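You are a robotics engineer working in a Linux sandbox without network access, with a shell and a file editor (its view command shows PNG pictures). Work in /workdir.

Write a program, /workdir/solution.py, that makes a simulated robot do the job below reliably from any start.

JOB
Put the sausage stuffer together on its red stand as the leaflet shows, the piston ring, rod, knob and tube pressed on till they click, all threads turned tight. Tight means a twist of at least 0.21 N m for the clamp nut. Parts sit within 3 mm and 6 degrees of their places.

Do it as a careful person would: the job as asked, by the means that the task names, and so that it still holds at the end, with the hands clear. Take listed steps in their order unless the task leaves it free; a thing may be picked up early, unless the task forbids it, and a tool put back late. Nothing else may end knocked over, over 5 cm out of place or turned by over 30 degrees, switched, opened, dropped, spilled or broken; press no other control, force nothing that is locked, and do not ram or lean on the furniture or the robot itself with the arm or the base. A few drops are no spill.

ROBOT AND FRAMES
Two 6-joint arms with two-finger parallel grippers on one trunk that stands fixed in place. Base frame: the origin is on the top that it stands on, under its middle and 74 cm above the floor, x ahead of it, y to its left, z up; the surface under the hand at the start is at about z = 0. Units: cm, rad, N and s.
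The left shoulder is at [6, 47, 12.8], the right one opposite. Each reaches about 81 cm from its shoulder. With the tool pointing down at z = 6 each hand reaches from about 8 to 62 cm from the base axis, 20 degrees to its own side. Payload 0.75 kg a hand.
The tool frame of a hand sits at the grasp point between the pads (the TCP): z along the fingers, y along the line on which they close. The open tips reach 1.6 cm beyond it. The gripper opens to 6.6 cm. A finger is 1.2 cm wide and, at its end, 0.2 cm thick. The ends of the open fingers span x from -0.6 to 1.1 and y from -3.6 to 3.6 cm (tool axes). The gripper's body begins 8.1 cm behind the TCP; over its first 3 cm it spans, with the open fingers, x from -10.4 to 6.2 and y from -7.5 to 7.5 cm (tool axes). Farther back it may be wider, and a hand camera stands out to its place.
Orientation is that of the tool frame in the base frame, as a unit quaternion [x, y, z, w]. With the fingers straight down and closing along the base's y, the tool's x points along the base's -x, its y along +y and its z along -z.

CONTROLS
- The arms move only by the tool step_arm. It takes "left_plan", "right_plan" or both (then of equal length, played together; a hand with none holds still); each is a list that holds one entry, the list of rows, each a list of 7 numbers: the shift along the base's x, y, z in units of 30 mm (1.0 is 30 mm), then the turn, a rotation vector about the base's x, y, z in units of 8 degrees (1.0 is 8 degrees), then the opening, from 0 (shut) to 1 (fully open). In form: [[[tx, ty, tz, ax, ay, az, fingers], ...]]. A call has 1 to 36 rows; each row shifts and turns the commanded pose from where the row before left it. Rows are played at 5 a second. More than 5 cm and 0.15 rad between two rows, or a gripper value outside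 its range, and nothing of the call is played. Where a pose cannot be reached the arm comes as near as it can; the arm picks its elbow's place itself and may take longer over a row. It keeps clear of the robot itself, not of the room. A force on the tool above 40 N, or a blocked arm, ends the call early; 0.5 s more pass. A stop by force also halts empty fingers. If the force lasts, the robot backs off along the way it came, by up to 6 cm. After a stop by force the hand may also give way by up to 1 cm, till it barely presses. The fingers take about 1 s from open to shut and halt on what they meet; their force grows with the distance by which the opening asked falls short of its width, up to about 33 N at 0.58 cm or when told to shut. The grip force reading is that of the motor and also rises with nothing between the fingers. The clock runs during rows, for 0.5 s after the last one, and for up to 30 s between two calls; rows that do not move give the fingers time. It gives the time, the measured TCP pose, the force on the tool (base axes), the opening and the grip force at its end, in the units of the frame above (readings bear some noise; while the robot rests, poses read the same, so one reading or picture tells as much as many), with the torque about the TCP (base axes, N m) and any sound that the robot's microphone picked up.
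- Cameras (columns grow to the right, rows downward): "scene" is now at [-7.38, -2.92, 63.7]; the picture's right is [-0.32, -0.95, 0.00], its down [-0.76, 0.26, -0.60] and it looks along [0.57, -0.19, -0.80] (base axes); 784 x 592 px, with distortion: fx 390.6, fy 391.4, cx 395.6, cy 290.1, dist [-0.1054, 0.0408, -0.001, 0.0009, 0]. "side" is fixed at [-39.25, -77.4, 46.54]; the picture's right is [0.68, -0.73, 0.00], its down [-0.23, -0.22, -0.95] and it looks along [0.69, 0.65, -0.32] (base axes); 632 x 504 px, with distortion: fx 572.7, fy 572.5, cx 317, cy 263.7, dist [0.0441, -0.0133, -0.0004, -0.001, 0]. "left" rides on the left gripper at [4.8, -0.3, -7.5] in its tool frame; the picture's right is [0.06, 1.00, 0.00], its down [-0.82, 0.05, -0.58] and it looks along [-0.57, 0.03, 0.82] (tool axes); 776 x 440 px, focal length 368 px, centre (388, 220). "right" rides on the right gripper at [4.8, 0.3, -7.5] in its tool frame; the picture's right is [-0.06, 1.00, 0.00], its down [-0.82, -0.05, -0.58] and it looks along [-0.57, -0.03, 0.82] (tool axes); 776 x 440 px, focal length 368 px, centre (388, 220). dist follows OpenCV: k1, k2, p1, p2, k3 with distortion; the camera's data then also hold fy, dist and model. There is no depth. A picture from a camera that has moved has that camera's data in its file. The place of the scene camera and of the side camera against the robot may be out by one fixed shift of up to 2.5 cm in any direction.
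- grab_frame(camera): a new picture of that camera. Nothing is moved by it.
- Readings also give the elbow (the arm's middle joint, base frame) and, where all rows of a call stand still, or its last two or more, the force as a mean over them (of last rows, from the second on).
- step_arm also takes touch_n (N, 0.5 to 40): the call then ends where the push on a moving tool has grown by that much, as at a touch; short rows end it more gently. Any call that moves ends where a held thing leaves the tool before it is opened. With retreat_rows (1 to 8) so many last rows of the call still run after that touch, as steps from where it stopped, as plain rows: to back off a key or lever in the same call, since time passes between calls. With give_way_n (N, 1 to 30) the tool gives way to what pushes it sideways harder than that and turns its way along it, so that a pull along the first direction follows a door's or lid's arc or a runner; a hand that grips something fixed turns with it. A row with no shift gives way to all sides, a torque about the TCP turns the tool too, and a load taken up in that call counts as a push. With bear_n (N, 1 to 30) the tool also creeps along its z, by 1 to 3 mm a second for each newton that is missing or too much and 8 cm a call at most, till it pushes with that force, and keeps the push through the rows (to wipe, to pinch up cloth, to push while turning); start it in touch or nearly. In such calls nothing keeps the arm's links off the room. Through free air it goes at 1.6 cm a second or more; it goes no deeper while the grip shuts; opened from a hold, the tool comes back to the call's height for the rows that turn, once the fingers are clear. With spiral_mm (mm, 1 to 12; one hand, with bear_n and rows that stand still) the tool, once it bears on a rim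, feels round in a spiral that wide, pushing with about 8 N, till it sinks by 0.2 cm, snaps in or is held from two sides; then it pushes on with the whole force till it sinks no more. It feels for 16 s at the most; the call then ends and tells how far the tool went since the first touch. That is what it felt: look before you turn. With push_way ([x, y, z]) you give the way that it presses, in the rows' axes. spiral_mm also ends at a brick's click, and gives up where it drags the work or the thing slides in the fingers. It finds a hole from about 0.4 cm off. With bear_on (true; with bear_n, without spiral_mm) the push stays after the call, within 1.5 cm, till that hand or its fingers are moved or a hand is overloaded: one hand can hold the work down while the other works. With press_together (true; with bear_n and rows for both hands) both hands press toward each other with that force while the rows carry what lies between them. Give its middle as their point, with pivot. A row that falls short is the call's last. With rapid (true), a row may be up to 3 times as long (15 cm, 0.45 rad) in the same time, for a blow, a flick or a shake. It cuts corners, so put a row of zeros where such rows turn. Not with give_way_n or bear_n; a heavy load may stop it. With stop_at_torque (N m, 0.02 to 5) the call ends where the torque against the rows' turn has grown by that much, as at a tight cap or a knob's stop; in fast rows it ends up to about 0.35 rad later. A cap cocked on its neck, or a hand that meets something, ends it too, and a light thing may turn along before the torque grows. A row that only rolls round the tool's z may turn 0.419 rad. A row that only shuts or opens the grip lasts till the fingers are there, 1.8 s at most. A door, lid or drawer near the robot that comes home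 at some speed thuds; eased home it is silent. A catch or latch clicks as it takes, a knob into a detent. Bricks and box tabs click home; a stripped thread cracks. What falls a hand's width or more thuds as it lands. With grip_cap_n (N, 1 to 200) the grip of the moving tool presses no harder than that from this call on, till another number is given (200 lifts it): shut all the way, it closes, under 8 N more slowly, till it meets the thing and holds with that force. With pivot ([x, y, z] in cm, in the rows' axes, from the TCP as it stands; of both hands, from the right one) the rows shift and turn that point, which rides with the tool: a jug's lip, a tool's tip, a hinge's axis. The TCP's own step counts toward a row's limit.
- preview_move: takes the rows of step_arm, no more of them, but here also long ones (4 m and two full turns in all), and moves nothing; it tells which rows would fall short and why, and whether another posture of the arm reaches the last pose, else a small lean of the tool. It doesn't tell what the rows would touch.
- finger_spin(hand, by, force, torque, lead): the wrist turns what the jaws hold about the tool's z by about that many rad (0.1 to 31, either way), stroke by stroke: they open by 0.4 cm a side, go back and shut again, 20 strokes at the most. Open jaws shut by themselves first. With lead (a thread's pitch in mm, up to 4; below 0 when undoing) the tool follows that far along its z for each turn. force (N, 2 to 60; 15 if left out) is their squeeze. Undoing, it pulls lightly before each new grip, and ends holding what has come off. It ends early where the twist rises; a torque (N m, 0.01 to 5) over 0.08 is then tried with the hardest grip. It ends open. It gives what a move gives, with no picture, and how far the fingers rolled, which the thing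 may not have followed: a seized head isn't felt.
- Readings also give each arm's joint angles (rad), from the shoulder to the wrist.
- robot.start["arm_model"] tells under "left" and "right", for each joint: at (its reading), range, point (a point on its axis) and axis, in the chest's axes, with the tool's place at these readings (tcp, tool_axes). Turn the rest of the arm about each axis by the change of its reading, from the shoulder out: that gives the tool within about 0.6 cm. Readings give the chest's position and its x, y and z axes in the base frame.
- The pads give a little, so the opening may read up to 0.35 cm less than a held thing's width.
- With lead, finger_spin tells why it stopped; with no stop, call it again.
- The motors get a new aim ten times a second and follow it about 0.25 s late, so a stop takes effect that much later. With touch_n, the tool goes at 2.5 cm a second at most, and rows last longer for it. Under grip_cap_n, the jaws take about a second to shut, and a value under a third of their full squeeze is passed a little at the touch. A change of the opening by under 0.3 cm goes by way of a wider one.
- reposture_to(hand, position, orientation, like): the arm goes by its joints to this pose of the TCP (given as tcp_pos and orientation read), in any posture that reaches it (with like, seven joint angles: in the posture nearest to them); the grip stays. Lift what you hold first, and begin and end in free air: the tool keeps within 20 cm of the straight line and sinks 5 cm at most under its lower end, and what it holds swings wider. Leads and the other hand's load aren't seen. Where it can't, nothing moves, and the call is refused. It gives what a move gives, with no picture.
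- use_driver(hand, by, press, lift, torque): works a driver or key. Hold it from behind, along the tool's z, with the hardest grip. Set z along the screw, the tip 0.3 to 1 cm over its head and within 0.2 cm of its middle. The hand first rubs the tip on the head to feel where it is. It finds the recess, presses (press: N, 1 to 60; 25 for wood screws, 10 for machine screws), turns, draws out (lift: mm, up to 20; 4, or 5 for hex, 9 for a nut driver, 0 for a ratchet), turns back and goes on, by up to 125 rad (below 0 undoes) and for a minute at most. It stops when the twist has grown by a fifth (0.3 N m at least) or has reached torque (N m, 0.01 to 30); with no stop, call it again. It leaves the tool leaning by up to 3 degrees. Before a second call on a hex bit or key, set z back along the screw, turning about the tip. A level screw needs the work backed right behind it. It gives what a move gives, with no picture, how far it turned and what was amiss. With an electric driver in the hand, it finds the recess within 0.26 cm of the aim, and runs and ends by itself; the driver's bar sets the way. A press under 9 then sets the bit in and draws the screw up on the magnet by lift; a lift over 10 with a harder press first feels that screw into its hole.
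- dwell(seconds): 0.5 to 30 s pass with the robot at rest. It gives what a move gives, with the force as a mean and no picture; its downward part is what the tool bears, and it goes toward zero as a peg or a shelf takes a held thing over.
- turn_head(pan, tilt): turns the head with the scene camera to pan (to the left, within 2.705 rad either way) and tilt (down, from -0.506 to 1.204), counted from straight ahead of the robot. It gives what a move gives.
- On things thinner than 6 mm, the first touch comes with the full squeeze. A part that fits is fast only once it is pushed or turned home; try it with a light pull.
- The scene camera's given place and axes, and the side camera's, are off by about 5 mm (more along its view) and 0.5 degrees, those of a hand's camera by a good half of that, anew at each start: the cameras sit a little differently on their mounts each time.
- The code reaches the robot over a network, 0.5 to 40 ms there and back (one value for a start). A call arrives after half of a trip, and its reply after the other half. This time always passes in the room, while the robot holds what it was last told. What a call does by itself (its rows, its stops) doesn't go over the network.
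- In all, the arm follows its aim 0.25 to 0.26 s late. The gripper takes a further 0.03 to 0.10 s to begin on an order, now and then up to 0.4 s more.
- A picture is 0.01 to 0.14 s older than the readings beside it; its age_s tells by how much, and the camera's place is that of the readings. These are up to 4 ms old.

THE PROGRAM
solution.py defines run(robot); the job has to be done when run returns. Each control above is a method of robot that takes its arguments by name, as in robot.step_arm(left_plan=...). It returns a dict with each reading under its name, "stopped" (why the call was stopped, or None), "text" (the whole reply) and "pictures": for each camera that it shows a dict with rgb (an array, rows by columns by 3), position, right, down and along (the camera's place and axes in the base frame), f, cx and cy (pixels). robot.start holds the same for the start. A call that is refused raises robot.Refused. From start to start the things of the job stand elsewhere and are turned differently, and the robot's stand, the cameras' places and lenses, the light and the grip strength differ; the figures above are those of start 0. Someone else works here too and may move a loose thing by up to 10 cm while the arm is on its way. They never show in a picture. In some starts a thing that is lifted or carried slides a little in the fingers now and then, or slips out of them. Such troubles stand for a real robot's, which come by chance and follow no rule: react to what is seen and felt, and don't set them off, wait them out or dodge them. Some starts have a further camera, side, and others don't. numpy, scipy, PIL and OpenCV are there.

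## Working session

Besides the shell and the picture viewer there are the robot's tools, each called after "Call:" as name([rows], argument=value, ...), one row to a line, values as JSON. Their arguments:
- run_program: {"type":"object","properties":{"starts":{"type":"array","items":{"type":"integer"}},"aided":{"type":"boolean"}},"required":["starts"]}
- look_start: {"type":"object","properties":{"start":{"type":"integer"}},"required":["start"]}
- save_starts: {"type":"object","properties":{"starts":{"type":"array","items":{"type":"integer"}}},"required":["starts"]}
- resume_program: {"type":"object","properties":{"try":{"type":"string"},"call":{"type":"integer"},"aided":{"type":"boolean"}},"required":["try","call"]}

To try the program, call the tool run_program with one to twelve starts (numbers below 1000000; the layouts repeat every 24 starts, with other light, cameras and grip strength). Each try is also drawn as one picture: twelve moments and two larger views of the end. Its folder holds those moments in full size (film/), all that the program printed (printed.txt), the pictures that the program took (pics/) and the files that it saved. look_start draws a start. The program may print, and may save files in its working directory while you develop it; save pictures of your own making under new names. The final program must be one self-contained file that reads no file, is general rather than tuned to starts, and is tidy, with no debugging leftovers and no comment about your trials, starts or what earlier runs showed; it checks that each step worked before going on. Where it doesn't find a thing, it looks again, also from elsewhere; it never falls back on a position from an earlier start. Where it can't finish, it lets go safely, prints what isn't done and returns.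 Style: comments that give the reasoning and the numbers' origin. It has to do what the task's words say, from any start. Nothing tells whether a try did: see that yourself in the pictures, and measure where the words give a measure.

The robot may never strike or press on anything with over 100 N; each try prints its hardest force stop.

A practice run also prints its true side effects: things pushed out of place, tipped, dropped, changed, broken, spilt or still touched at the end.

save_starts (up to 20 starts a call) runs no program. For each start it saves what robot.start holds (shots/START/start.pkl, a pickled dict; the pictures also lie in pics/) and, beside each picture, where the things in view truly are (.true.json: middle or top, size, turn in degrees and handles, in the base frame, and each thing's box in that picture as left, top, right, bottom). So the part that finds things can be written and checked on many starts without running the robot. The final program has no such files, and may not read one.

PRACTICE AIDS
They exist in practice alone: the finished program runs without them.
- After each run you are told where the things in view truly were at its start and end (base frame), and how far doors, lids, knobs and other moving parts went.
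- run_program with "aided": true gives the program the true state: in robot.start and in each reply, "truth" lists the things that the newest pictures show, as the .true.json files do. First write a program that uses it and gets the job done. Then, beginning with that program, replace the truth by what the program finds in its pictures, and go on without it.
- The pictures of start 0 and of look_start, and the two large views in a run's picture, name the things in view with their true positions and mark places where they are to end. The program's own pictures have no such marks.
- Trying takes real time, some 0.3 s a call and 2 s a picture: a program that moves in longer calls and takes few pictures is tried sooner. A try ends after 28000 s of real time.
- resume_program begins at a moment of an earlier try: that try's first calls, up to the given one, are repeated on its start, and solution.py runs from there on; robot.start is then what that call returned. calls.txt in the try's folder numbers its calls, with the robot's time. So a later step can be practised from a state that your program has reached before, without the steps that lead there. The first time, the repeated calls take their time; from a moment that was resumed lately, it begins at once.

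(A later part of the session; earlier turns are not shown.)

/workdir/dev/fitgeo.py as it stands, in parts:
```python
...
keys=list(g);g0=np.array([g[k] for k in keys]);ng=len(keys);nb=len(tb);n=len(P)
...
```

View /workdir/v/a.png

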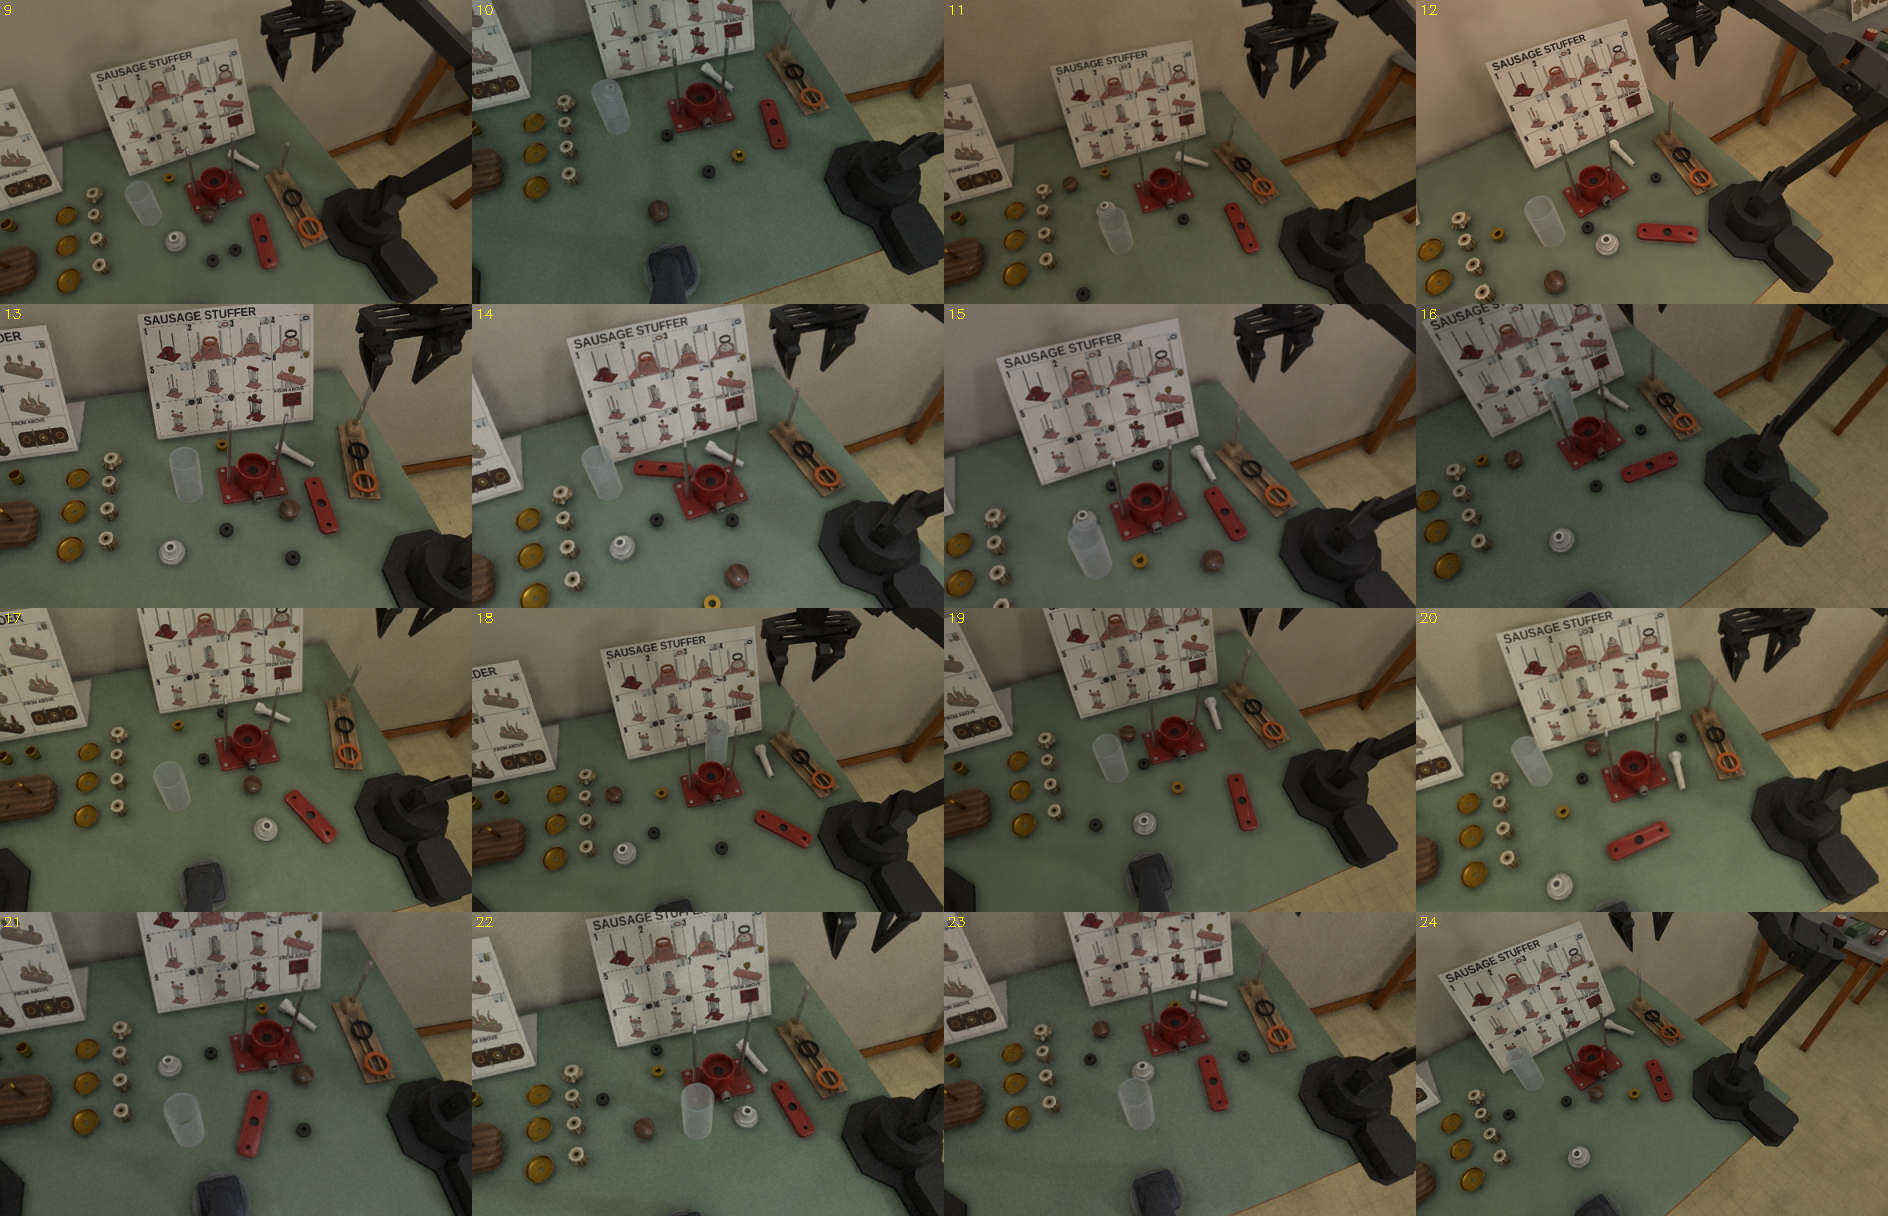

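```bash
cd /workdir; ls; ls dev; ls runs; cat dev/exp_base.py
```

```text
dev
mont.py
pics
runs
shots
solution.py
start0
v
ba0.pkl
boxpnp.py
exp_base.py
fitgeo.py
fitkin.py
geo.py
geo0.pkl
geo1.pkl
kin.py
ov.py
pred0.pkl
rect.py
sba.py
shapes.py
show.py
003_start0
004_start0
005_start0
006_start0
import numpy as np, cv2, pickle, os, time
from scipy.spatial.transform import Rotation as Ro
np.set_printoptions(precision=2,suppress=True,linewidth=200)
def rot(v): return Ro.from_rotvec(v).as_matrix()
def rv(R): return Ro.from_matrix(R).as_rotvec()
DOWN=np.diag([-1.,1,-1])
def ori(yaw=0,pitch=0,roll=0):
    return rot([0,0,np.radians(yaw)])@rot([0,-np.radians(pitch),0])@rot([np.radians(roll),0,0])@DOWN
J6=[0,1,3,4,5,6]
class Kin:
    def __init__(s,m,chest):
        s.at=np.array(m['at'])[J6]; s.pt=np.array(m['point'])[J6]+chest; s.ax=np.array(m['axis'])[J6]
        s.ax/=np.linalg.norm(s.ax,axis=1)[:,None]; s.lim=np.array(m['range'])[J6]
        s.p=np.array(m['tcp'])+chest; s.R=Ro.from_matrix(np.array(m['tool_axes']).T).as_matrix()
    def fk(s,q):
        R=np.eye(3);t=np.zeros(3);A=[];P=[]
        for i in range(6):
            A.append(R@s.ax[i]);P.append(R@s.pt[i]+t)
            Ri=rot(s.ax[i]*(q[i]-s.at[i])); t=t+R@(s.pt[i]-Ri@s.pt[i]); R=R@Ri
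        p=R@s.p+t
        J=np.array([np.r_[np.cross(a,p-c),a] for a,c in zip(A,P)]).T
        return p,R@s.R,J
    def ik(s,p,R,q):
        q=np.array(q,float)
        for i in range(40):
            a,B,J=s.fk(q); e=np.r_[p-a,rv(R@B.T)]
            d=np.linalg.solve(J,e); q+=d*min(1,0.3/max(1e-9,np.abs(d).max()))
            if np.abs(e).max()<1e-5:return q
        return None
LOG=[]
def lite(r): return {k:v for k,v in r.items() if k!='pictures'}
class X:
    def __init__(s,robot,hand='right'):
        s.robot=robot; s.h=hand; s.r=robot.start; s.g=1.0
        s.K=Kin(s.r['arm_model'][hand],np.array(s.r['chest position']))
        s.band=np.array([3.5,17,10,4,5,4])*1e-3; s.slack=np.zeros(6)
        LOG.append(dict(kind='start',hand=hand,r=lite(s.r)))
    def pose(s):
        return np.array(s.r[s.h+'_tcp_pos']),Ro.from_quat(s.r[s.h+'_orientation']).as_matrix()
    def q(s):
        return np.array(s.r[s.h+'_joint angles'])[J6]
    def go(s,p,R=None,g=None,v=2.5,w=0.11,still=0,tol=0.0012,**kw):
        if g is not None: s.g=g
        p0,R0=s.pose(); q0=s.K.ik(p0,R0,s.q())
        if R is None: R=R0
        d=np.array(p)-p0; a=rv(R@R0.T)
        n=int(max(np.linalg.norm(d)/v,np.linalg.norm(a)/w))+1
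        q=q0; sl=s.slack.copy(); cp,cR,_=s.K.fk(q0+sl); rows=[]; ref=q0.copy()
        for k in range(1,n+1):
            q=s.K.ik(p0+d*k/n,rot(a*k/n)@R0,q)
            if q is None or (q<s.K.lim[:,0]).any() or (q>s.K.lim[:,1]).any():
                print('unreachable',p,q); return False
            mv=np.abs(q-ref)>tol
            sl=np.where(mv,s.band*np.sign(q-ref),sl); ref=np.where(mv,q,ref)
            P,Q,_=s.K.fk(ref+sl)
            rows.append(list((P-cp)/3)+list(np.degrees(rv(Q@cR.T))/8)+[s.g]); cp,cR=P,Q
        rows+=[[0]*6+[s.g]]*still
        while rows:
            s.r=s.robot.step_arm(**{s.h+'_plan':[rows[:36]]},**kw); rows=rows[36:]
        p1,R1=s.pose(); q1=s.K.ik(p1,R1,s.q())
        LOG.append(dict(kind='move',hand=s.h,q0=q0,q1=q1,qt=q,dc=ref+sl-q0-s.slack,r=lite(s.r),p=np.array(p),R=R))
        s.slack=np.clip(ref+sl-q1,-s.band,s.band)
        if s.r['stopped']: print('STOP',s.r['stopped'])
        return True
    def snap(s,cam=None,tag=''):
        cam=cam or s.h
        r=s.robot.grab_frame(camera=cam)
        LOG.append(dict(kind='pic',cam=cam,tag=tag,pic=r['pictures'][cam],truth=r.get('truth'),r=lite(s.r)))
        return r
    def save(s):
        pickle.dump(LOG,open('log.pkl','wb'))
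```

```bash
cd /workdir; cat dev/geo.py dev/shapes.py dev/ov.py mont.py dev/show.py
```

```text
import numpy as np, cv2
from scipy.spatial import ConvexHull
from scipy.spatial.transform import Rotation as Ro
def rot(v): return Ro.from_rotvec(v).as_matrix()
def rv(R): return Ro.from_matrix(R).as_rotvec()
def pose(p=(0,0,0),R=np.eye(3)):
    T=np.eye(4);T[:3,:3]=R;T[:3,3]=p;return T
def put(T,X): return X@T[:3,:3].T+T[:3,3]
inv=np.linalg.inv
STEP=0.2513
class Lathe:
    def __init__(s,prof,T=np.eye(4),tag='',skip=()):
        s.p=np.array(prof,float);s.T=T;s.tag=tag;s.skip=skip
    def edges(s,eye):
        e=put(inv(s.T),eye);P=[];D=[]
        for i,(r,z) in enumerate(s.p):
            if r<=0 or i in s.skip: continue
            n=int(2*np.pi*r/STEP)+8;a=np.arange(n)*2*np.pi/n
            P.append(np.c_[r*np.cos(a),r*np.sin(a),z+0*a]);D.append(np.c_[-np.sin(a),np.cos(a),0*a])
        rho=np.hypot(*e[:2]);ph=np.arctan2(e[1],e[0])
        for (r0,z0),(r1,z1) in zip(s.p[:-1],s.p[1:]):
            if z1-z0<0.05: continue
            k=(r1-r0)/(z1-z0);c=(r0+k*(e[2]-z0))/rho
            n=int((z1-z0)/STEP)+1;t=(np.arange(n)+.5)/n
            for sg in(-1,1):
                a=ph+sg*np.arccos(np.clip(c,-1,1));r=r0+(r1-r0)*t
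                P.append(np.c_[r*np.cos(a),r*np.sin(a),z0+(z1-z0)*t]+(0 if abs(c)<1 else np.nan));D.append(np.tile([k*np.cos(a),k*np.sin(a),1],(n,1)))
        return put(s.T,np.vstack(P)),np.vstack(D)@s.T[:3,:3].T
    def hit(s,o,d):
        o=put(inv(s.T),o);d=d@s.T[:3,:3];best=np.full(len(d),np.inf)
        with np.errstate(all='ignore'):
            for (r0,z0),(r1,z1) in zip(s.p[:-1],s.p[1:]):
                if abs(z1-z0)<1e-3:
                    t=(z0-o[2])/d[:,2];r=np.hypot(o[0]+t*d[:,0],o[1]+t*d[:,1])
                    best=np.where((t>0)&((r-r0)*(r-r1)<=0),np.minimum(best,t),best);continue
                k=(r1-r0)/(z1-z0);u=r0+k*(o[2]-z0);v=k*d[:,2]
                A=d[:,0]**2+d[:,1]**2-v*v;B=o[0]*d[:,0]+o[1]*d[:,1]-u*v;C=o[0]**2+o[1]**2-u*u
                q=np.sqrt(B*B-A*C)
                for t in((-B-q)/A,(-B+q)/A):
                    z=o[2]+t*d[:,2];best=np.where((t>0)&((z-z0)*(z-z1)<=0),np.minimum(best,t),best)
        return best
class Prism:
    def __init__(s,outline,z0,z1,T=np.eye(4),tag=''):
        s.o=np.array(outline,float);s.z=(z0,z1);s.T=T;s.tag=tag
        t=np.roll(s.o,-1,0)-s.o;n=np.c_[t[:,1],-t[:,0]]/np.linalg.norm(t,axis=1)[:,None]
        s.N=np.vstack([np.c_[n,0*n[:,0]],[0,0,1],[0,0,-1]]);s.h=np.r_[(n*s.o).sum(1),z1,-z0]
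    def edges(s,eye):
        P=[];D=[]
        for a,b in zip(s.o,np.roll(s.o,-1,0)):
            n=int(np.linalg.norm(b-a)/STEP)+1;t=(np.arange(n)[:,None]+.5)/n
            for z in s.z: P.append(np.c_[a+(b-a)*t,z+0*t]);D.append(np.tile(np.r_[b-a,0],(n,1)))
        return put(s.T,np.vstack(P)),np.vstack(D)@s.T[:3,:3].T
    def hit(s,o,d):
        o=put(inv(s.T),o);d=d@s.T[:3,:3];dn=d@s.N.T
        with np.errstate(all='ignore'): t=(s.h-s.N@o)/dn
        a=np.where(dn<0,t,-np.inf).max(1);b=np.where(dn>0,t,np.inf).min(1)
        return np.where((a<b)&(a>0),a,np.inf)
def rrect(a,b,r,n=4):
    out=[]
    for k,(sx,sy) in enumerate(((1,1),(-1,1),(-1,-1),(1,-1))):
        for t in np.linspace(k*np.pi/2,(k+1)*np.pi/2,n): out.append([sx*(a-r)+r*np.cos(t),sy*(b-r)+r*np.sin(t)])
    return out
def proj(C,X):
    Y=put(inv(C),X);return 368*Y[:,:2]/Y[:,2:]+[387.5,219.5]
def prep(rgb):
    return cv2.GaussianBlur(np.sqrt(rgb.astype(np.float32)+4)*16,(0,0),0.7)
def search(img,uv,n,S):
    s=np.arange(-S-1,S+1.01,0.5);t=np.c_[-n[:,1],n[:,0]]
    prof=0
    for k in(-1,0,1):
        g=(uv[:,None]+s[None,:,None]*n[:,None]+k*t[:,None]).astype(np.float32)
        prof=prof+cv2.remap(img,g[...,0],g[...,1],cv2.INTER_LINEAR,borderMode=cv2.BORDER_REPLICATE)/3
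    g=prof[:,2:]-prof[:,:-2];s=s[1:-1]
    m=g.mean(2,keepdims=True)
    mag=np.sqrt(m[...,0]**2+4*((g-m)**2).sum(2))
    pk=(mag[:,1:-1]>=mag[:,:-2])&(mag[:,1:-1]>mag[:,2:])
    sc=np.where(pk,mag[:,1:-1]*np.exp(-0.5*(s[1:-1]/(0.7*S))**2),0);i=sc.argmax(1)+1;r=np.arange(len(uv))
    a,b,c=mag[r,i-1],mag[r,i],mag[r,i+1]
    off=s[i]+0.25*(a-c)/np.minimum(a-2*b+c,-1e-6)
    return off,np.where(sc.max(1)>0,b,0)
from geo import *
G0=dict(pa=4.6,pb=7.2,ph=0.7,cr=3.5,ci=3.15,ch=5.9,cf=4.0,dr=1.2,ty=5.2,tr=0.4,th=20.0,sx=3.5,sy=6.0,sr=0.5,sh=0.85,nz=2.7,nr=1.5,nl=5.0,mr=1.0,ml=6.3,mi=0.7,
 seal_o=2.95,seal_i=2.2,ring_o=2.58,ring_i=2.0,p1=2.6,ph1=0.7,p2=2.0,ph2=1.5,p2c=0.15,p3=1.1,p4=0.65,b1=1.47,b2=0.95,bh=1.0,bi=0.65,n1=1.47,n2=0.8,nh=0.5,ni=0.4,
 k1=1.2,kh1=1.3,k2=2.2,kh2=2.3,k3=1.7,kh3=2.85,k4=0.9,kh4=3.2,ya=7.1,yb=2.0,yr=1.2,yc=1.0,yh=0.5,yy=5.2,rr=0.6,br=3.0,bi2=2.7)
def at(x,y,z=0): return pose((x,y,z))
def shapes(g):
    g=type('G',(),g)
    SP=pose((0,0,g.nz),rot([0,-np.pi/2,0]))
    S={}
    S['stand']=[Prism(rrect(g.pa,g.pb,0.2,2),0,g.ph),Lathe([(g.cr,g.ph),(g.cr,g.ch),(g.ci,g.ch),(g.ci,g.cf),(g.dr,g.cf),(0,g.cf)],skip=(0,)),
      *[Lathe([(g.tr,g.ph),(g.tr,g.th),(0,g.th)],at(0,s*g.ty),skip=(0,)) for s in(-1,1)],
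      *[Lathe([(g.sr,g.ph),(g.sr,g.sh),(0,g.sh)],at(a*g.sx,b*g.sy)) for a in(-1,1) for b in(-1,1)],
      Lathe([(g.nr,3),(g.nr,g.nl),(g.mr,g.nl),(g.mr,g.ml),(g.mi,g.ml),(g.mi,3.5)],SP,skip=(0,5))]
    S['base seal']=[Lathe([(g.seal_i,0),(g.seal_o,0),(g.seal_o,.5),(g.seal_i,.5),(g.seal_i,0)],skip=(4,))]
    S['piston ring']=[Lathe([(g.ring_i,0),(g.ring_o,0),(g.ring_o,.7),(g.ring_i,.7),(g.ring_i,0)],skip=(4,))]
    S['piston']=[Lathe([(0,0),(g.p1,0),(g.p1,g.ph1),(g.p2,g.ph1),(g.p2,g.ph2-g.p2c),(g.p2-g.p2c,g.ph2),(g.p3,g.ph2),(g.p3,3.4),(g.p4,3.4),(g.p4,1.5)],skip=(9,))]
    S['guide bush']=[Lathe([(0,0),(g.b2,0),(g.b2,g.bh),(g.b1,g.bh),(g.b1,2),(g.bi,2),(g.bi,0)],skip=(6,))]
    S['clamp nut']=[Lathe([(0,0),(g.n2,0),(g.n2,g.nh),(g.n1,g.nh),(g.n1,1.6),(g.ni,1.6),(g.ni,0)],skip=(6,))]
    S['palm knob']=[Lathe([(0,0),(g.k1,0),(g.k1,g.kh1),(g.k2,g.kh1),(g.k2,g.kh2),(g.k3,g.kh3),(g.k4,g.kh4),(0,3.3)])]
    S['yoke bar']=[Prism(rrect(g.ya,g.yb,g.yr),0,1.2),*[Lathe([(r,1.2),(0,1.2)],at(x,0)) for x,r in((0,g.yc),(g.yy,g.yh),(-g.yy,g.yh))]]
    S['push rod']=[Lathe([(g.rr,3),(g.rr,15),(0,15)],skip=(0,))]
    S['stuffer barrel']=[Lathe([(g.bi2,0),(g.br,0),(g.br,12.5),(g.bi2,12.5),(g.bi2,0)],skip=(0,4))]
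    return S
import sys,pickle;sys.path.insert(0,'/workdir/dev');sys.path.insert(0,'/workdir')
from shapes import *
from mont import mont
def samples(S,bodies,C):
    out=[]
    for name,T in bodies:
        eye=put(inv(T),C[:3,3])
        for pr in S[name]:
            P,D=pr.edges(eye);out.append((put(T,P),D@T[:3,:3].T))
    return np.vstack([o[0] for o in out]),np.vstack([o[1] for o in out])
def visible(S,bodies,C,P,fm=None):
    d=P-C[:3,3];L=np.linalg.norm(d,axis=1);d=d/L[:,None];t=np.full(len(P),np.inf)
    uv=proj(C,P);ok=np.isfinite(L)&(d@C[:3,2]>0.3)&(uv[:,0]>4)&(uv[:,0]<771)&(uv[:,1]>4)&(uv[:,1]<435)
    if fm is not None:
        i=np.where(ok)[0];ok[i]=fm[uv[i,1].astype(int),uv[i,0].astype(int)]==0
    i=np.where(ok)[0]
    for name,T in bodies:
        for pr in S[name]: t[i]=np.minimum(t[i],pr.hit(put(inv(T),C[:3,3]),d[i]@T[:3,:3]))
    return ok&(t>L-0.06)
def draw(rgb,uv,box=None,s=2,col=None):
    im=(255*(rgb[...,::-1]/255.)**0.65).astype(np.uint8);im=cv2.resize(im,None,fx=s,fy=s,interpolation=cv2.INTER_CUBIC)
    for k,u in enumerate(uv): cv2.circle(im,tuple(np.round((u+.5)*s-.5).astype(int)),1 if s>2 else 0,(255,255,0) if col is None else col[k],-1)
    im=cv2.rotate(im,cv2.ROTATE_180)
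    if box: im=im[max(0,box[1]-box[3])*s:(box[1]+box[3])*s,max(0,box[0]-box[2])*s:(box[0]+box[2])*s]
    return im
def truth_bodies(truth,S):
    return [(t['name'],pose((*t['centre'][:2],t['foot_top_z'][0]),rot([0,0,np.radians(t['yaw'])]))) for t in truth if t['name'] in S]
if __name__=='__main__':
    B=pickle.load(open('dev/ba0.pkl','rb'));P=B['P'];S=shapes(G0)
    bodies=truth_bodies(P[0]['truth'],S)+[('stand',pose((36.6,-20.5,0),rot([0,0,0.03])))]
    ims=[]
    for i in(0,5,11,17):
        C=pose(B['c'][i],B['R'][i]);X,D=samples(S,bodies,C);v=visible(S,bodies,C,X)
        ims.append(draw(P[i]['pic']['rgb'],proj(C,X[v]),(388,220,240,220)))
    mont(ims,2,'v/a.png')
import sys,cv2,numpy as np
def mont(files,cols,out,scale=1.0,crop=None,labels=None):
    ims=[]
    for i,f in enumerate(files):
        im=cv2.imread(f) if isinstance(f,str) else f
        if crop: im=im[crop[1]:crop[3],crop[0]:crop[2]]
        im=cv2.resize(im,None,fx=scale,fy=scale,interpolation=cv2.INTER_AREA if scale<1 else cv2.INTER_CUBIC)
        im=im.copy()
        lab=labels[i] if labels else (f if isinstance(f,str) else str(i))
        cv2.putText(im,str(lab)[-30:],(3,14),0,0.45,(0,255,255),1)
        ims.append(im)
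    h=max(i.shape[0] for i in ims);w=max(i.shape[1] for i in ims)
    rows=(len(ims)+cols-1)//cols
    M=np.zeros((rows*h,cols*w,3),np.uint8)
    for i,im in enumerate(ims):
        M[(i//cols)*h:(i//cols)*h+im.shape[0],(i%cols)*w:(i%cols)*w+im.shape[1]]=im
    cv2.imwrite(out,M)
if __name__=='__main__':
    mont(sys.argv[4:],int(sys.argv[2]),sys.argv[1],float(sys.argv[3]))
import cv2,pickle,sys
sys.path.insert(0,'/workdir')
from mont import mont
import numpy as np
def show(run,cols=3,scale=0.8,idx=None,gamma=1.0,out='/workdir/v/a.png',crop=None):
    L=pickle.load(open(f'{run}/log.pkl','rb'))
    P=[e for e in L if e['kind']=='pic']
    ids=list(range(len(P))) if idx is None else idx
    ims=[]
    for i in ids:
        e=P[i]; im=e['pic']['rgb'][...,::-1].copy()
        if e['cam'] in('left','right'): im=cv2.rotate(im,cv2.ROTATE_180)
        ims.append((255*(im/255.)**gamma).astype(np.uint8))
    mont(ims,cols,out,scale,crop=crop,labels=[f"{i} {P[i].get('tag','')}" for i in ids])
```

```bash
cd /workdir; cat dev/fitgeo.py dev/fitkin.py; python -c "
import pickle
g=pickle.load(open('dev/geo1.pkl','rb'))
print(g.keys())
print({k:round(float(v),3) for k,v in g['g'].items()})
"; cat shots/0/pics/*scene*.true.json | head -c 5000
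```

```text
from ov import *
import scipy.sparse as sp
np.set_printoptions(precision=2,suppress=True,linewidth=200)
B=pickle.load(open('dev/ba0.pkl','rb'));P=B['P']
Gy=np.array([cv2.cvtColor(e['pic']['rgb'],cv2.COLOR_RGB2GRAY) for e in P])
fm=(np.percentile(Gy,80,axis=0)<45).astype(np.uint8); fm=cv2.dilate(fm,np.ones((13,13)))
imgs=[prep(e['pic']['rgb']) for e in P]
g=dict(G0);g.update(ty=5.5,pb=7.5,sx=3.7,sy=6.35,th=20.5,dr=1.1,sr=.45,pa=4.75,ch=5.8,nl=5.0,ml=6.3,ya=7.1,yy=5.5,ci=3.05)
g.update({k:v for k,v in pickle.load(open('dev/geo0.pkl','rb'))['g'].items() if k in list(G0)[:21]});g.update(ph1=.75,ph2=1.7,p3=1.1,k1=1.3,kh1=1.5,kh2=2.6,k3=1.8,kh3=3.0,k4=1.0,kh4=3.25,yy=5.4,seal_i=2.1,b2=.92)
S=shapes(g)
tb=truth_bodies(P[0]['truth'],S)+[('stand',pose((35.92,-20.8,0),rot([0,0,0.0])))]
Cs=pickle.load(open('dev/pred0.pkl','rb'));C0=[C.copy() for C in Cs]
keys=list(g);g0=np.array([g[k] for k in keys]);ng=len(keys);nb=len(tb);n=len(P)
xb=np.zeros((nb,3));xg=g0.copy();xc=np.zeros((n,6))
def bod(xb): return [(nm,pose(T[:3,3]+[x[0],x[1],0],rot([0,0,x[2]])@T[:3,:3])) for (nm,T),x in zip(tb,xb)]
def skew(v):
    S=np.zeros(v.shape[:-1]+(3,3));S[...,0,1]=-v[...,2];S[...,0,2]=v[...,1];S[...,1,2]=-v[...,0];return S-np.swapaxes(S,-1,-2)
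N=ng+3*nb+6*n
XS=pickle.load(open('dev/geo0.pkl','rb'))['XS'];good=np.linalg.norm(B['r'],axis=1)<0.7;ci,pi,uvs=B['ci'][good],B['pi'][good],B['uv'][good]
for it,Sr in enumerate([4,4,4,3,3,3,2.5,2.5,2,2,2,2]):
    S=shapes(dict(zip(keys,xg)));bodies=bod(xb)
    dS=[shapes(dict(zip(keys,xg+1e-5*np.eye(ng)[k]))) for k in range(ng)]
    if it==0:
        dep={nm:[k for k in range(ng) if not np.allclose(samples(S,[(nm,np.eye(4))],pose((30,10,30)))[0],samples(dS[k],[(nm,np.eye(4))],pose((30,10,30)))[0],atol=1e-8,rtol=0,equal_nan=True)] for nm in S}
    NT=N+3*len(XS);H=np.zeros((NT,NT));b=np.zeros(NT);rs=[]
    for i in range(n):
        C=Cs[i]
        for bi,(nm,T) in enumerate(bodies):
            X,D=samples(S,[(nm,T)],C);v=visible(S,bodies,C,X,fm)
            if v.sum()<5: continue
            X=X[v];D=D[v];uv=proj(C,X);t=proj(C,X+1e-3*D)-uv;t/=np.linalg.norm(t,axis=1)[:,None];nn=np.c_[-t[:,1],t[:,0]]
            off,mag=search(imgs[i],uv,nn,Sr)
            w=np.clip((mag-2)/8,0,1)/(1+(off/(0.3*Sr))**2)/0.7**2
            Y=put(inv(C),X);Jp=np.c_[368*nn/Y[:,2:],-368*(nn*Y[:,:2]).sum(1)/Y[:,2]**2]@C[:3,:3].T
            cols=list(ng+3*nb+6*i+np.arange(6))+list(ng+3*bi+np.arange(3))+dep[nm]
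            J=np.c_[-Jp,np.cross(Jp,X-C[:3,3]),Jp[:,:2],np.cross(X-T[:3,3],Jp)[:,2]]
            if nm not in('stand','yoke bar'): J[:,8]=0
            for k in dep[nm]:
                X2=samples(dS[k],[(nm,T)],C)[0]
                J=np.c_[J,np.nan_to_num(((X2[v]-X)*Jp).sum(1)/1e-5) if len(X2)==len(v) else 0*w]
            H[np.ix_(cols,cols)]+=J.T@(J*w[:,None]);b[cols]+=J.T@(w*off);rs+=list(np.abs(off[mag>6]))
    for i,p,u in zip(ci,pi,uvs):
        C=Cs[i];Y=put(inv(C),XS[p]);r=u-proj(C,XS[p:p+1])[0];Jp=np.array([[368/Y[2],0,-368*Y[0]/Y[2]**2],[0,368/Y[2],-368*Y[1]/Y[2]**2]])@C[:3,:3].T
        J=np.c_[-Jp,np.cross(Jp,XS[p]-C[:3,3]),Jp];cols=list(ng+3*nb+6*i+np.arange(6))+list(N+3*p+np.arange(3));w=1/.3**2/(1+r@r)
        H[np.ix_(cols,cols)]+=w*J.T@J;b[cols]+=w*J.T@r
    pb=np.tile([1/.03**2,1/.03**2,1/.01**2],(nb,1));pb[-1]=.1
    pr=np.r_[np.full(ng,1/.1**2),pb.ravel(),np.tile([200,200,200,1e5,1e5,1e5],n),np.full(3*len(XS),1e-3)]
    x=np.r_[xg-g0,xb.ravel(),xc.ravel(),0*XS.ravel()]
    d=np.linalg.solve(H+np.diag(pr),b-pr*x)
    xg+=d[:ng];xb+=d[ng:ng+3*nb].reshape(-1,3);xc+=d[ng+3*nb:N].reshape(-1,6);XS+=d[N:].reshape(-1,3)
    Cs=[pose(C[:3,3]+x[:3],rot(x[3:])@C[:3,:3]) for C,x in zip(C0,xc)]
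    print(it,np.median(rs),flush=True)
g=dict(zip(keys,xg));print({k:round(float(v),3) for k,v in g.items()});print(xb);print(bod(xb)[-1])
pickle.dump(dict(g=g,Cs=Cs,bodies=bod(xb),XS=XS),open('dev/geo1.pkl','wb'))
S=shapes(g);bodies=bod(xb)
def im(i,box,s):
    C=Cs[i];X,D=samples(S,bodies,C);v=visible(S,bodies,C,X,fm);return draw(P[i]['pic']['rgb'],proj(C,X[v]),box,s)
mont([im(0,(388,230,160,140),2),im(17,(388,180,107,93),3),im(20,(350,150,107,93),3)]+[im(i,(cx,cy,80,70),4) for i,cx,cy in((23,388,220),(26,388,220),(29,332,220),(31,390,210),(33,385,220),(35,385,220))],3,'v/a.png',0.9)
mont([im(i,(cx,cy,70,70),4) for i,cx,cy in((22,388,220),(23,388,220),(25,388,210),(26,388,220),(29,332,220),(31,390,210),(33,385,220),(35,385,220),(27,385,220))],3,'v/b.png')
import sys,pickle;sys.path.insert(0,'/workdir/dev')
from boxpnp import *
from geo import pose,inv
B=pickle.load(open('dev/ba0.pkl','rb'));P=B['P'];Gd=pickle.load(open('dev/geo0.pkl','rb'));Cs=Gd['Cs']
st=pickle.load(open('shots/0/start.pkl','rb'));K=Kin(st['arm_model']['right'],np.array(st['chest position']))
D=[]
for e,C in zip(P,Cs):
    c,R=cam_of(e['pic']);r=e['r'];p=np.array(r['right_tcp_pos']);Q=Ro.from_quat(r['right_orientation']).as_matrix()
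    q=K.ik(p,Q,np.array(r['right_joint angles'])[J6]);M=inv(pose(p,Q))@pose(c,R)
    D.append((q,pose(c,R),C,M))
M=np.mean([d[3] for d in D],0);print(M, np.std([d[3] for d in D],0))
np.set_printoptions(precision=2,suppress=True,linewidth=200)
def jac(q,Cr):
    p,Q,J=K.fk(q);J=J.copy();J[:3]+=np.cross(J[3:].T,Cr[:3,3]-p).T
    # gravity torque of a hand mass 12 cm behind tcp
    m=p-12*Q[:,2];Jm=K.fk(q)[2];tau=-(Jm[:3]+np.cross(Jm[3:].T,m-p).T)[2]/30
    R=Cr[:3,:3];Z=np.zeros((3,3))
    return np.c_[J,J*tau,np.block([[R,Z],[Z,R]])],J
W=np.array([1/.04]*3+[1/.002]*3)
idx=list(range(22))
A=np.vstack([jac(D[i][0],D[i][1])[0]*W[:,None] for i in idx]);E=[np.r_[d[2][:3,3]-d[1][:3,3],rv(d[2][:3,:3]@d[1][:3,:3].T)] for d in D]
y=np.concatenate([E[i]*W for i in idx]);pr=1/np.array([.03]*6+[.02]*6+[.25]*3+[.005]*3)**2
x=np.linalg.solve(A.T@A+np.diag(pr),A.T@y);print('off mrad',x[:6]*1e3,'flex',x[6:12]*1e3,'cam',x[12:15]*10,np.degrees(x[15:]))
pred=[]
for i,d in enumerate(D):
    a,J=jac(d[0],d[1]);r=E[i]-a@x;e=a@x
    pred.append(pose(d[1][:3,3]+e[:3],rot(e[3:])@d[1][:3,:3]))
    print(i,'err',E[i][:3]*10,np.degrees(E[i][3:]),'res',r[:3]*10,np.degrees(r[3:]),'joint',np.linalg.solve(J,r)*1e3)
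pickle.dump(pred,open('dev/pred0.pkl','wb'))
dict_keys(['g', 'Cs', 'bodies', 'XS'])
{'pa': 4.972, 'pb': 7.476, 'ph': 0.592, 'cr': 3.606, 'ci': 3.247, 'ch': 6.384, 'cf': 4.434, 'dr': 1.144, 'ty': 5.415, 'tr': 0.388, 'th': 20.761, 'sx': 3.719, 'sy': 6.221, 'sr': 0.476, 'sh': 0.975, 'nz': 2.997, 'nr': 1.538, 'nl': 5.262, 'mr': 1.064, 'ml': 6.555, 'mi': 0.651, 'seal_o': 2.992, 'seal_i': 2.09, 'ring_o': 2.583, 'ring_i': 2.054, 'p1': 2.622, 'ph1': 0.905, 'p2': 1.994, 'ph2': 1.661, 'p2c': -0.003, 'p3': 1.109, 'p4': 0.598, 'b1': 1.501, 'b2': 0.857, 'bh': 1.143, 'bi': 0.638, 'n1': 1.424, 'n2': 0.835, 'nh': 0.558, 'ni': 0.389, 'k1': 1.37, 'kh1': 1.582, 'k2': 2.174, 'kh2': 2.65, 'k3': 2.171, 'kh3': 2.674, 'k4': 0.976, 'kh4': 3.428, 'ya': 7.064, 'yb': 1.951, 'yr': 1.187, 'yc': 0.996, 'yh': 0.435, 'yy': 5.401, 'rr': 0.596, 'br': 3.041, 'bi2': 3.041}
{"time_s": 0.0, "things": [{"name": "base seal", "centre": [31.4, -47.0, 2.0], "size": [6.0, 5.8, 0.5], "yaw": 89.0, "tilt": 0, "foot_top_z": [1.7, 2.2], "box": [532, 257, 561, 280]}, {"name": "stuffer barrel", "centre": [42.1, -4.0, 6.3], "size": [6.0, 6.0, 12.5], "yaw": -154.0, "tilt": 0, "foot_top_z": [0.0, 12.5], "box": [306, 233, 347, 300]}, {"name": "piston", "centre": [14.8, -3.5, 1.7], "size": [5.2, 5.2, 3.4], "yaw": 92.0, "tilt": 0, "foot_top_z": [0.0, 3.4], "box": [350, 398, 383, 431]}, {"name": "yoke bar", "centre": [20.2, -33.0, 0.6], "size": [14.2, 4.0, 1.2], "yaw": -20.0, "tilt": 0, "foot_top_z": [0.0, 1.2], "box": [496, 302, 528, 372]}, {"name": "guide bush", "centre": [20.3, -24.4, 1.0], "size": [3.0, 2.9, 2.0], "yaw": 6.0, "tilt": 0, "foot_top_z": [0.0, 2.0], "box": [461, 338, 479, 355]}, {"name": "piston ring", "centre": [40.7, -47.3, 2.1], "size": [5.2, 5.1, 0.7], "yaw": 89.0, "tilt": 0, "foot_top_z": [1.7, 2.4], "box":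 [513, 228, 537, 247]}, {"name": "push rod", "centre": [48.2, -47.5, 8.3], "size": [1.2, 1.2, 15.0], "yaw": 89.0, "tilt": 0, "foot_top_z": [0.8, 15.8], "box": [507, 162, 527, 211]}, {"name": "clamp nut", "centre": [30.0, -8.6, 0.8], "size": [3.0, 2.9, 1.6], "yaw": -50.0, "tilt": 0, "foot_top_z": [0.0, 1.6], "box": [361, 319, 378, 336]}, {"name": "clamp nut", "centre": [36.0, 5.9, 0.8], "size": [3.0, 2.9, 1.6], "yaw": 88.0, "tilt": 0, "foot_top_z": [0.0, 1.6], "box": [279, 315, 295, 332]}, {"name": "palm knob", "centre": [26.8, -16.4, 1.7], "size": [4.4, 4.4, 3.3], "yaw": 33.0, "tilt": 0, "foot_top_z": [0.0, 3.3], "box": [403, 316, 428, 340]}, {"name": "stuffing tube", "centre": [43.2, -35.6, 1.2], "size": [3.3, 3.3, 10.0], "yaw": -60.0, "tilt": 95, "foot_top_z": [-1.4, 3.8], "box": [453, 225, 492, 260]}, {"name": "walnut base", "centre": [32.4, 41.7, 5.7], "size": [29.0, 9.5, 11.3], "yaw": -90.0, "tilt": 0, "foot_top_z": [0.0, 11.3], "box": [-7, 343, 177, 448]}, {"name": "candle", "centre": [29.9, 67.0, 4.4], "size": [2.2, 2.2, 7.7], "yaw": 90.0, "tilt": 0, "foot_top_z": [0.5, 8.2]}, {"name": "candle", "centre": [36.9, 67.0, 4.4], "size": [2.2, 2.2, 7.7], "yaw": 90.0, "tilt": 0, "foot_top_z": [0.5, 8.2]}, {"name": "candle cup", "centre": [45.4, 34.2, 1.6], "size": [3.0, 3.0, 3.2], "yaw": 90.0, "tilt": 0, "foot_top_z": [0.0, 3.2], "box": [124, 310, 146, 330]}, {"name": "candle", "centre": [43.9, 67.0, 4.4], "size": [2.2, 2.2, 7.7], "yaw": 90.0, "tilt": 0, "foot_top_z": [0.5, 8.2]}]}
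```

View /workdir/start0/pics/000_scene.png

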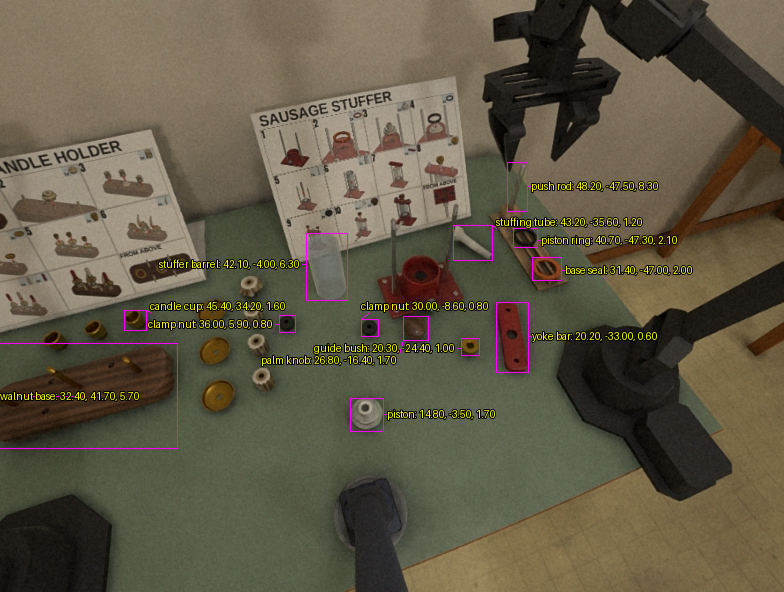

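View /workdir/start0/pics/000_right.png

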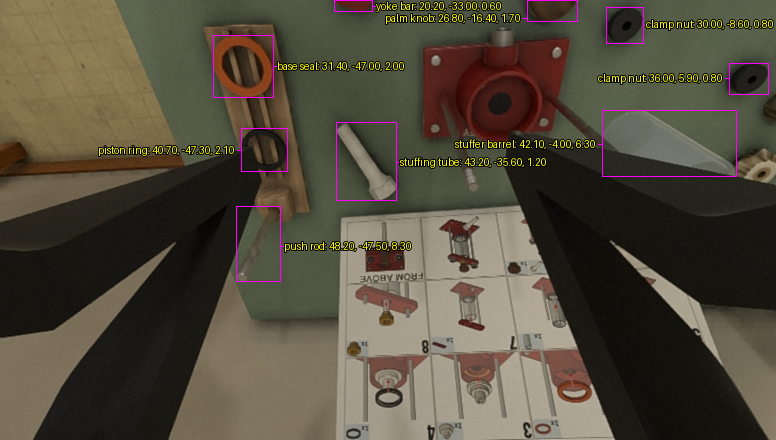

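```bash
cd /workdir; ls runs/003_start0 runs/003_start0/pics v; cat runs/006_start0/printed.txt | tail -40; python - <<'E'
import pickle
s=pickle.load(open('shots/0/start.pkl','rb'))
print(s.keys())
print(s['arm_model']['right'])
print({k:(v if k!='rgb' else v.shape) for k,v in s['pictures']['scene'].items()})
print({k:(v if k!='rgb' else v.shape) for k,v in s['pictures']['right'].items()})
E
```

```text
runs/003_start0:
calls.txt
film
film.png
pics
printed.txt
solution.py

runs/003_start0/pics:
000_left.json
000_left.png
000_right.json
000_right.png
000_scene.json
000_scene.png
000_side.json
000_side.png
002_right.json
002_right.png
004_right.json
004_right.png
007_right.json
007_right.png
009_right.json
009_right.png
011_right.json
011_right.png
014_right.json
014_right.png
016_right.json
016_right.png
018_right.json
018_right.png

v:
a.png
b.png
unreachable [25, -5, 34] [ 1.15  0.62  0.29 -0.    2.23  1.67]
unreachable [25, 2, 37] [1.04 0.67 0.36 0.33 2.2  3.13]
unreachable [25, -5, 34] [ 1.15  0.62  0.29 -0.    2.23  1.67]
unreachable [np.float64(38.71826648591188), np.float64(-7.283445627717761), 23] None
unreachable [38.72 -7.28 22.71] None
STOP stopped in row 4 (right hand): the force on the tool passed its limit at 40 N (the readings are from after the stop); the commanded pose is now the measured one
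dict_keys(['stopped', 'text', 't', 'left_tcp_pos', 'left_orientation', 'left_force', 'left_ft_torque', 'left_gripper_width', 'left_finger_force', 'left_joint angles', 'left_elbow', 'right_tcp_pos', 'right_orientation', 'right_force', 'right_ft_torque', 'right_gripper_width', 'right_finger_force', 'right_joint angles', 'right_elbow', 'chest position', 'chest axes', 'head pan, tilt', 'pictures', 'arm_model'])
{'at': [0.62483, -0.22462, 0.0, 1.40045, -0.00122, 1.97309, 0.62169], 'range': [[-3.05433, 3.05433], [-1.81514, 1.22173], [0.0, 0.0], [0.03491, 3.10669], [-3.05433, 3.05433], [-1.8326, 2.19911], [-3.05433, 3.05433]], 'point': [[6.0, -47.0, -4.8], [6.0, -47.0, 0.0], [6.0, -47.0, 0.0], [5.29, -47.51, 30.58], [20.26, -36.71, 38.27], [27.75, -31.31, 42.12], [27.69, -31.37, 31.65]], 'axis': [[0.0, 0.0, 1.0], [-0.585, 0.811, 0.0], [0.0, 0.0, 0.0], [-0.585, 0.811, 0.0], [0.7486, 0.5399, 0.3848], [-0.5846, 0.8113, -0.0012], [-0.0052, -0.0053, -1.0]], 'slides': [False, False, False, False, False, False, False], 'tcp': [27.65, -31.42, 22.15], 'tool_axes': [[-1.0, -0.0018, 0.0045], [-0.0019, 1.0, -0.0053], [-0.0045, -0.0053, -1.0]]}
{'position': array([-7.38, -2.92, 63.7 ]), 'right': array([-0.32  , -0.9474,  0.    ]), 'down': array([-0.7591,  0.2564, -0.5983]), 'along': array([ 0.5668, -0.1914, -0.8013]), 'f': 390.6, 'cx': 395.6, 'cy': 290.1, 'fy': 391.4, 'dist': array([-0.1054,  0.0408, -0.001 ,  0.0009,  0.    ]), 'model': 'radial', 'age_s': 0.044, 'rgb': (592, 784, 3)}
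{'position': array([ 22.92, -31.08,  42.48]), 'right': array([ 0.059 ,  0.9982, -0.0047]), 'down': array([ 0.8192, -0.0457,  0.5718]), 'along': array([ 0.5706, -0.0376, -0.8204]), 'f': 368.0, 'cx': 388.0, 'cy': 220.0, 'age_s': 0.039, 'rgb': (440, 776, 3)}
```

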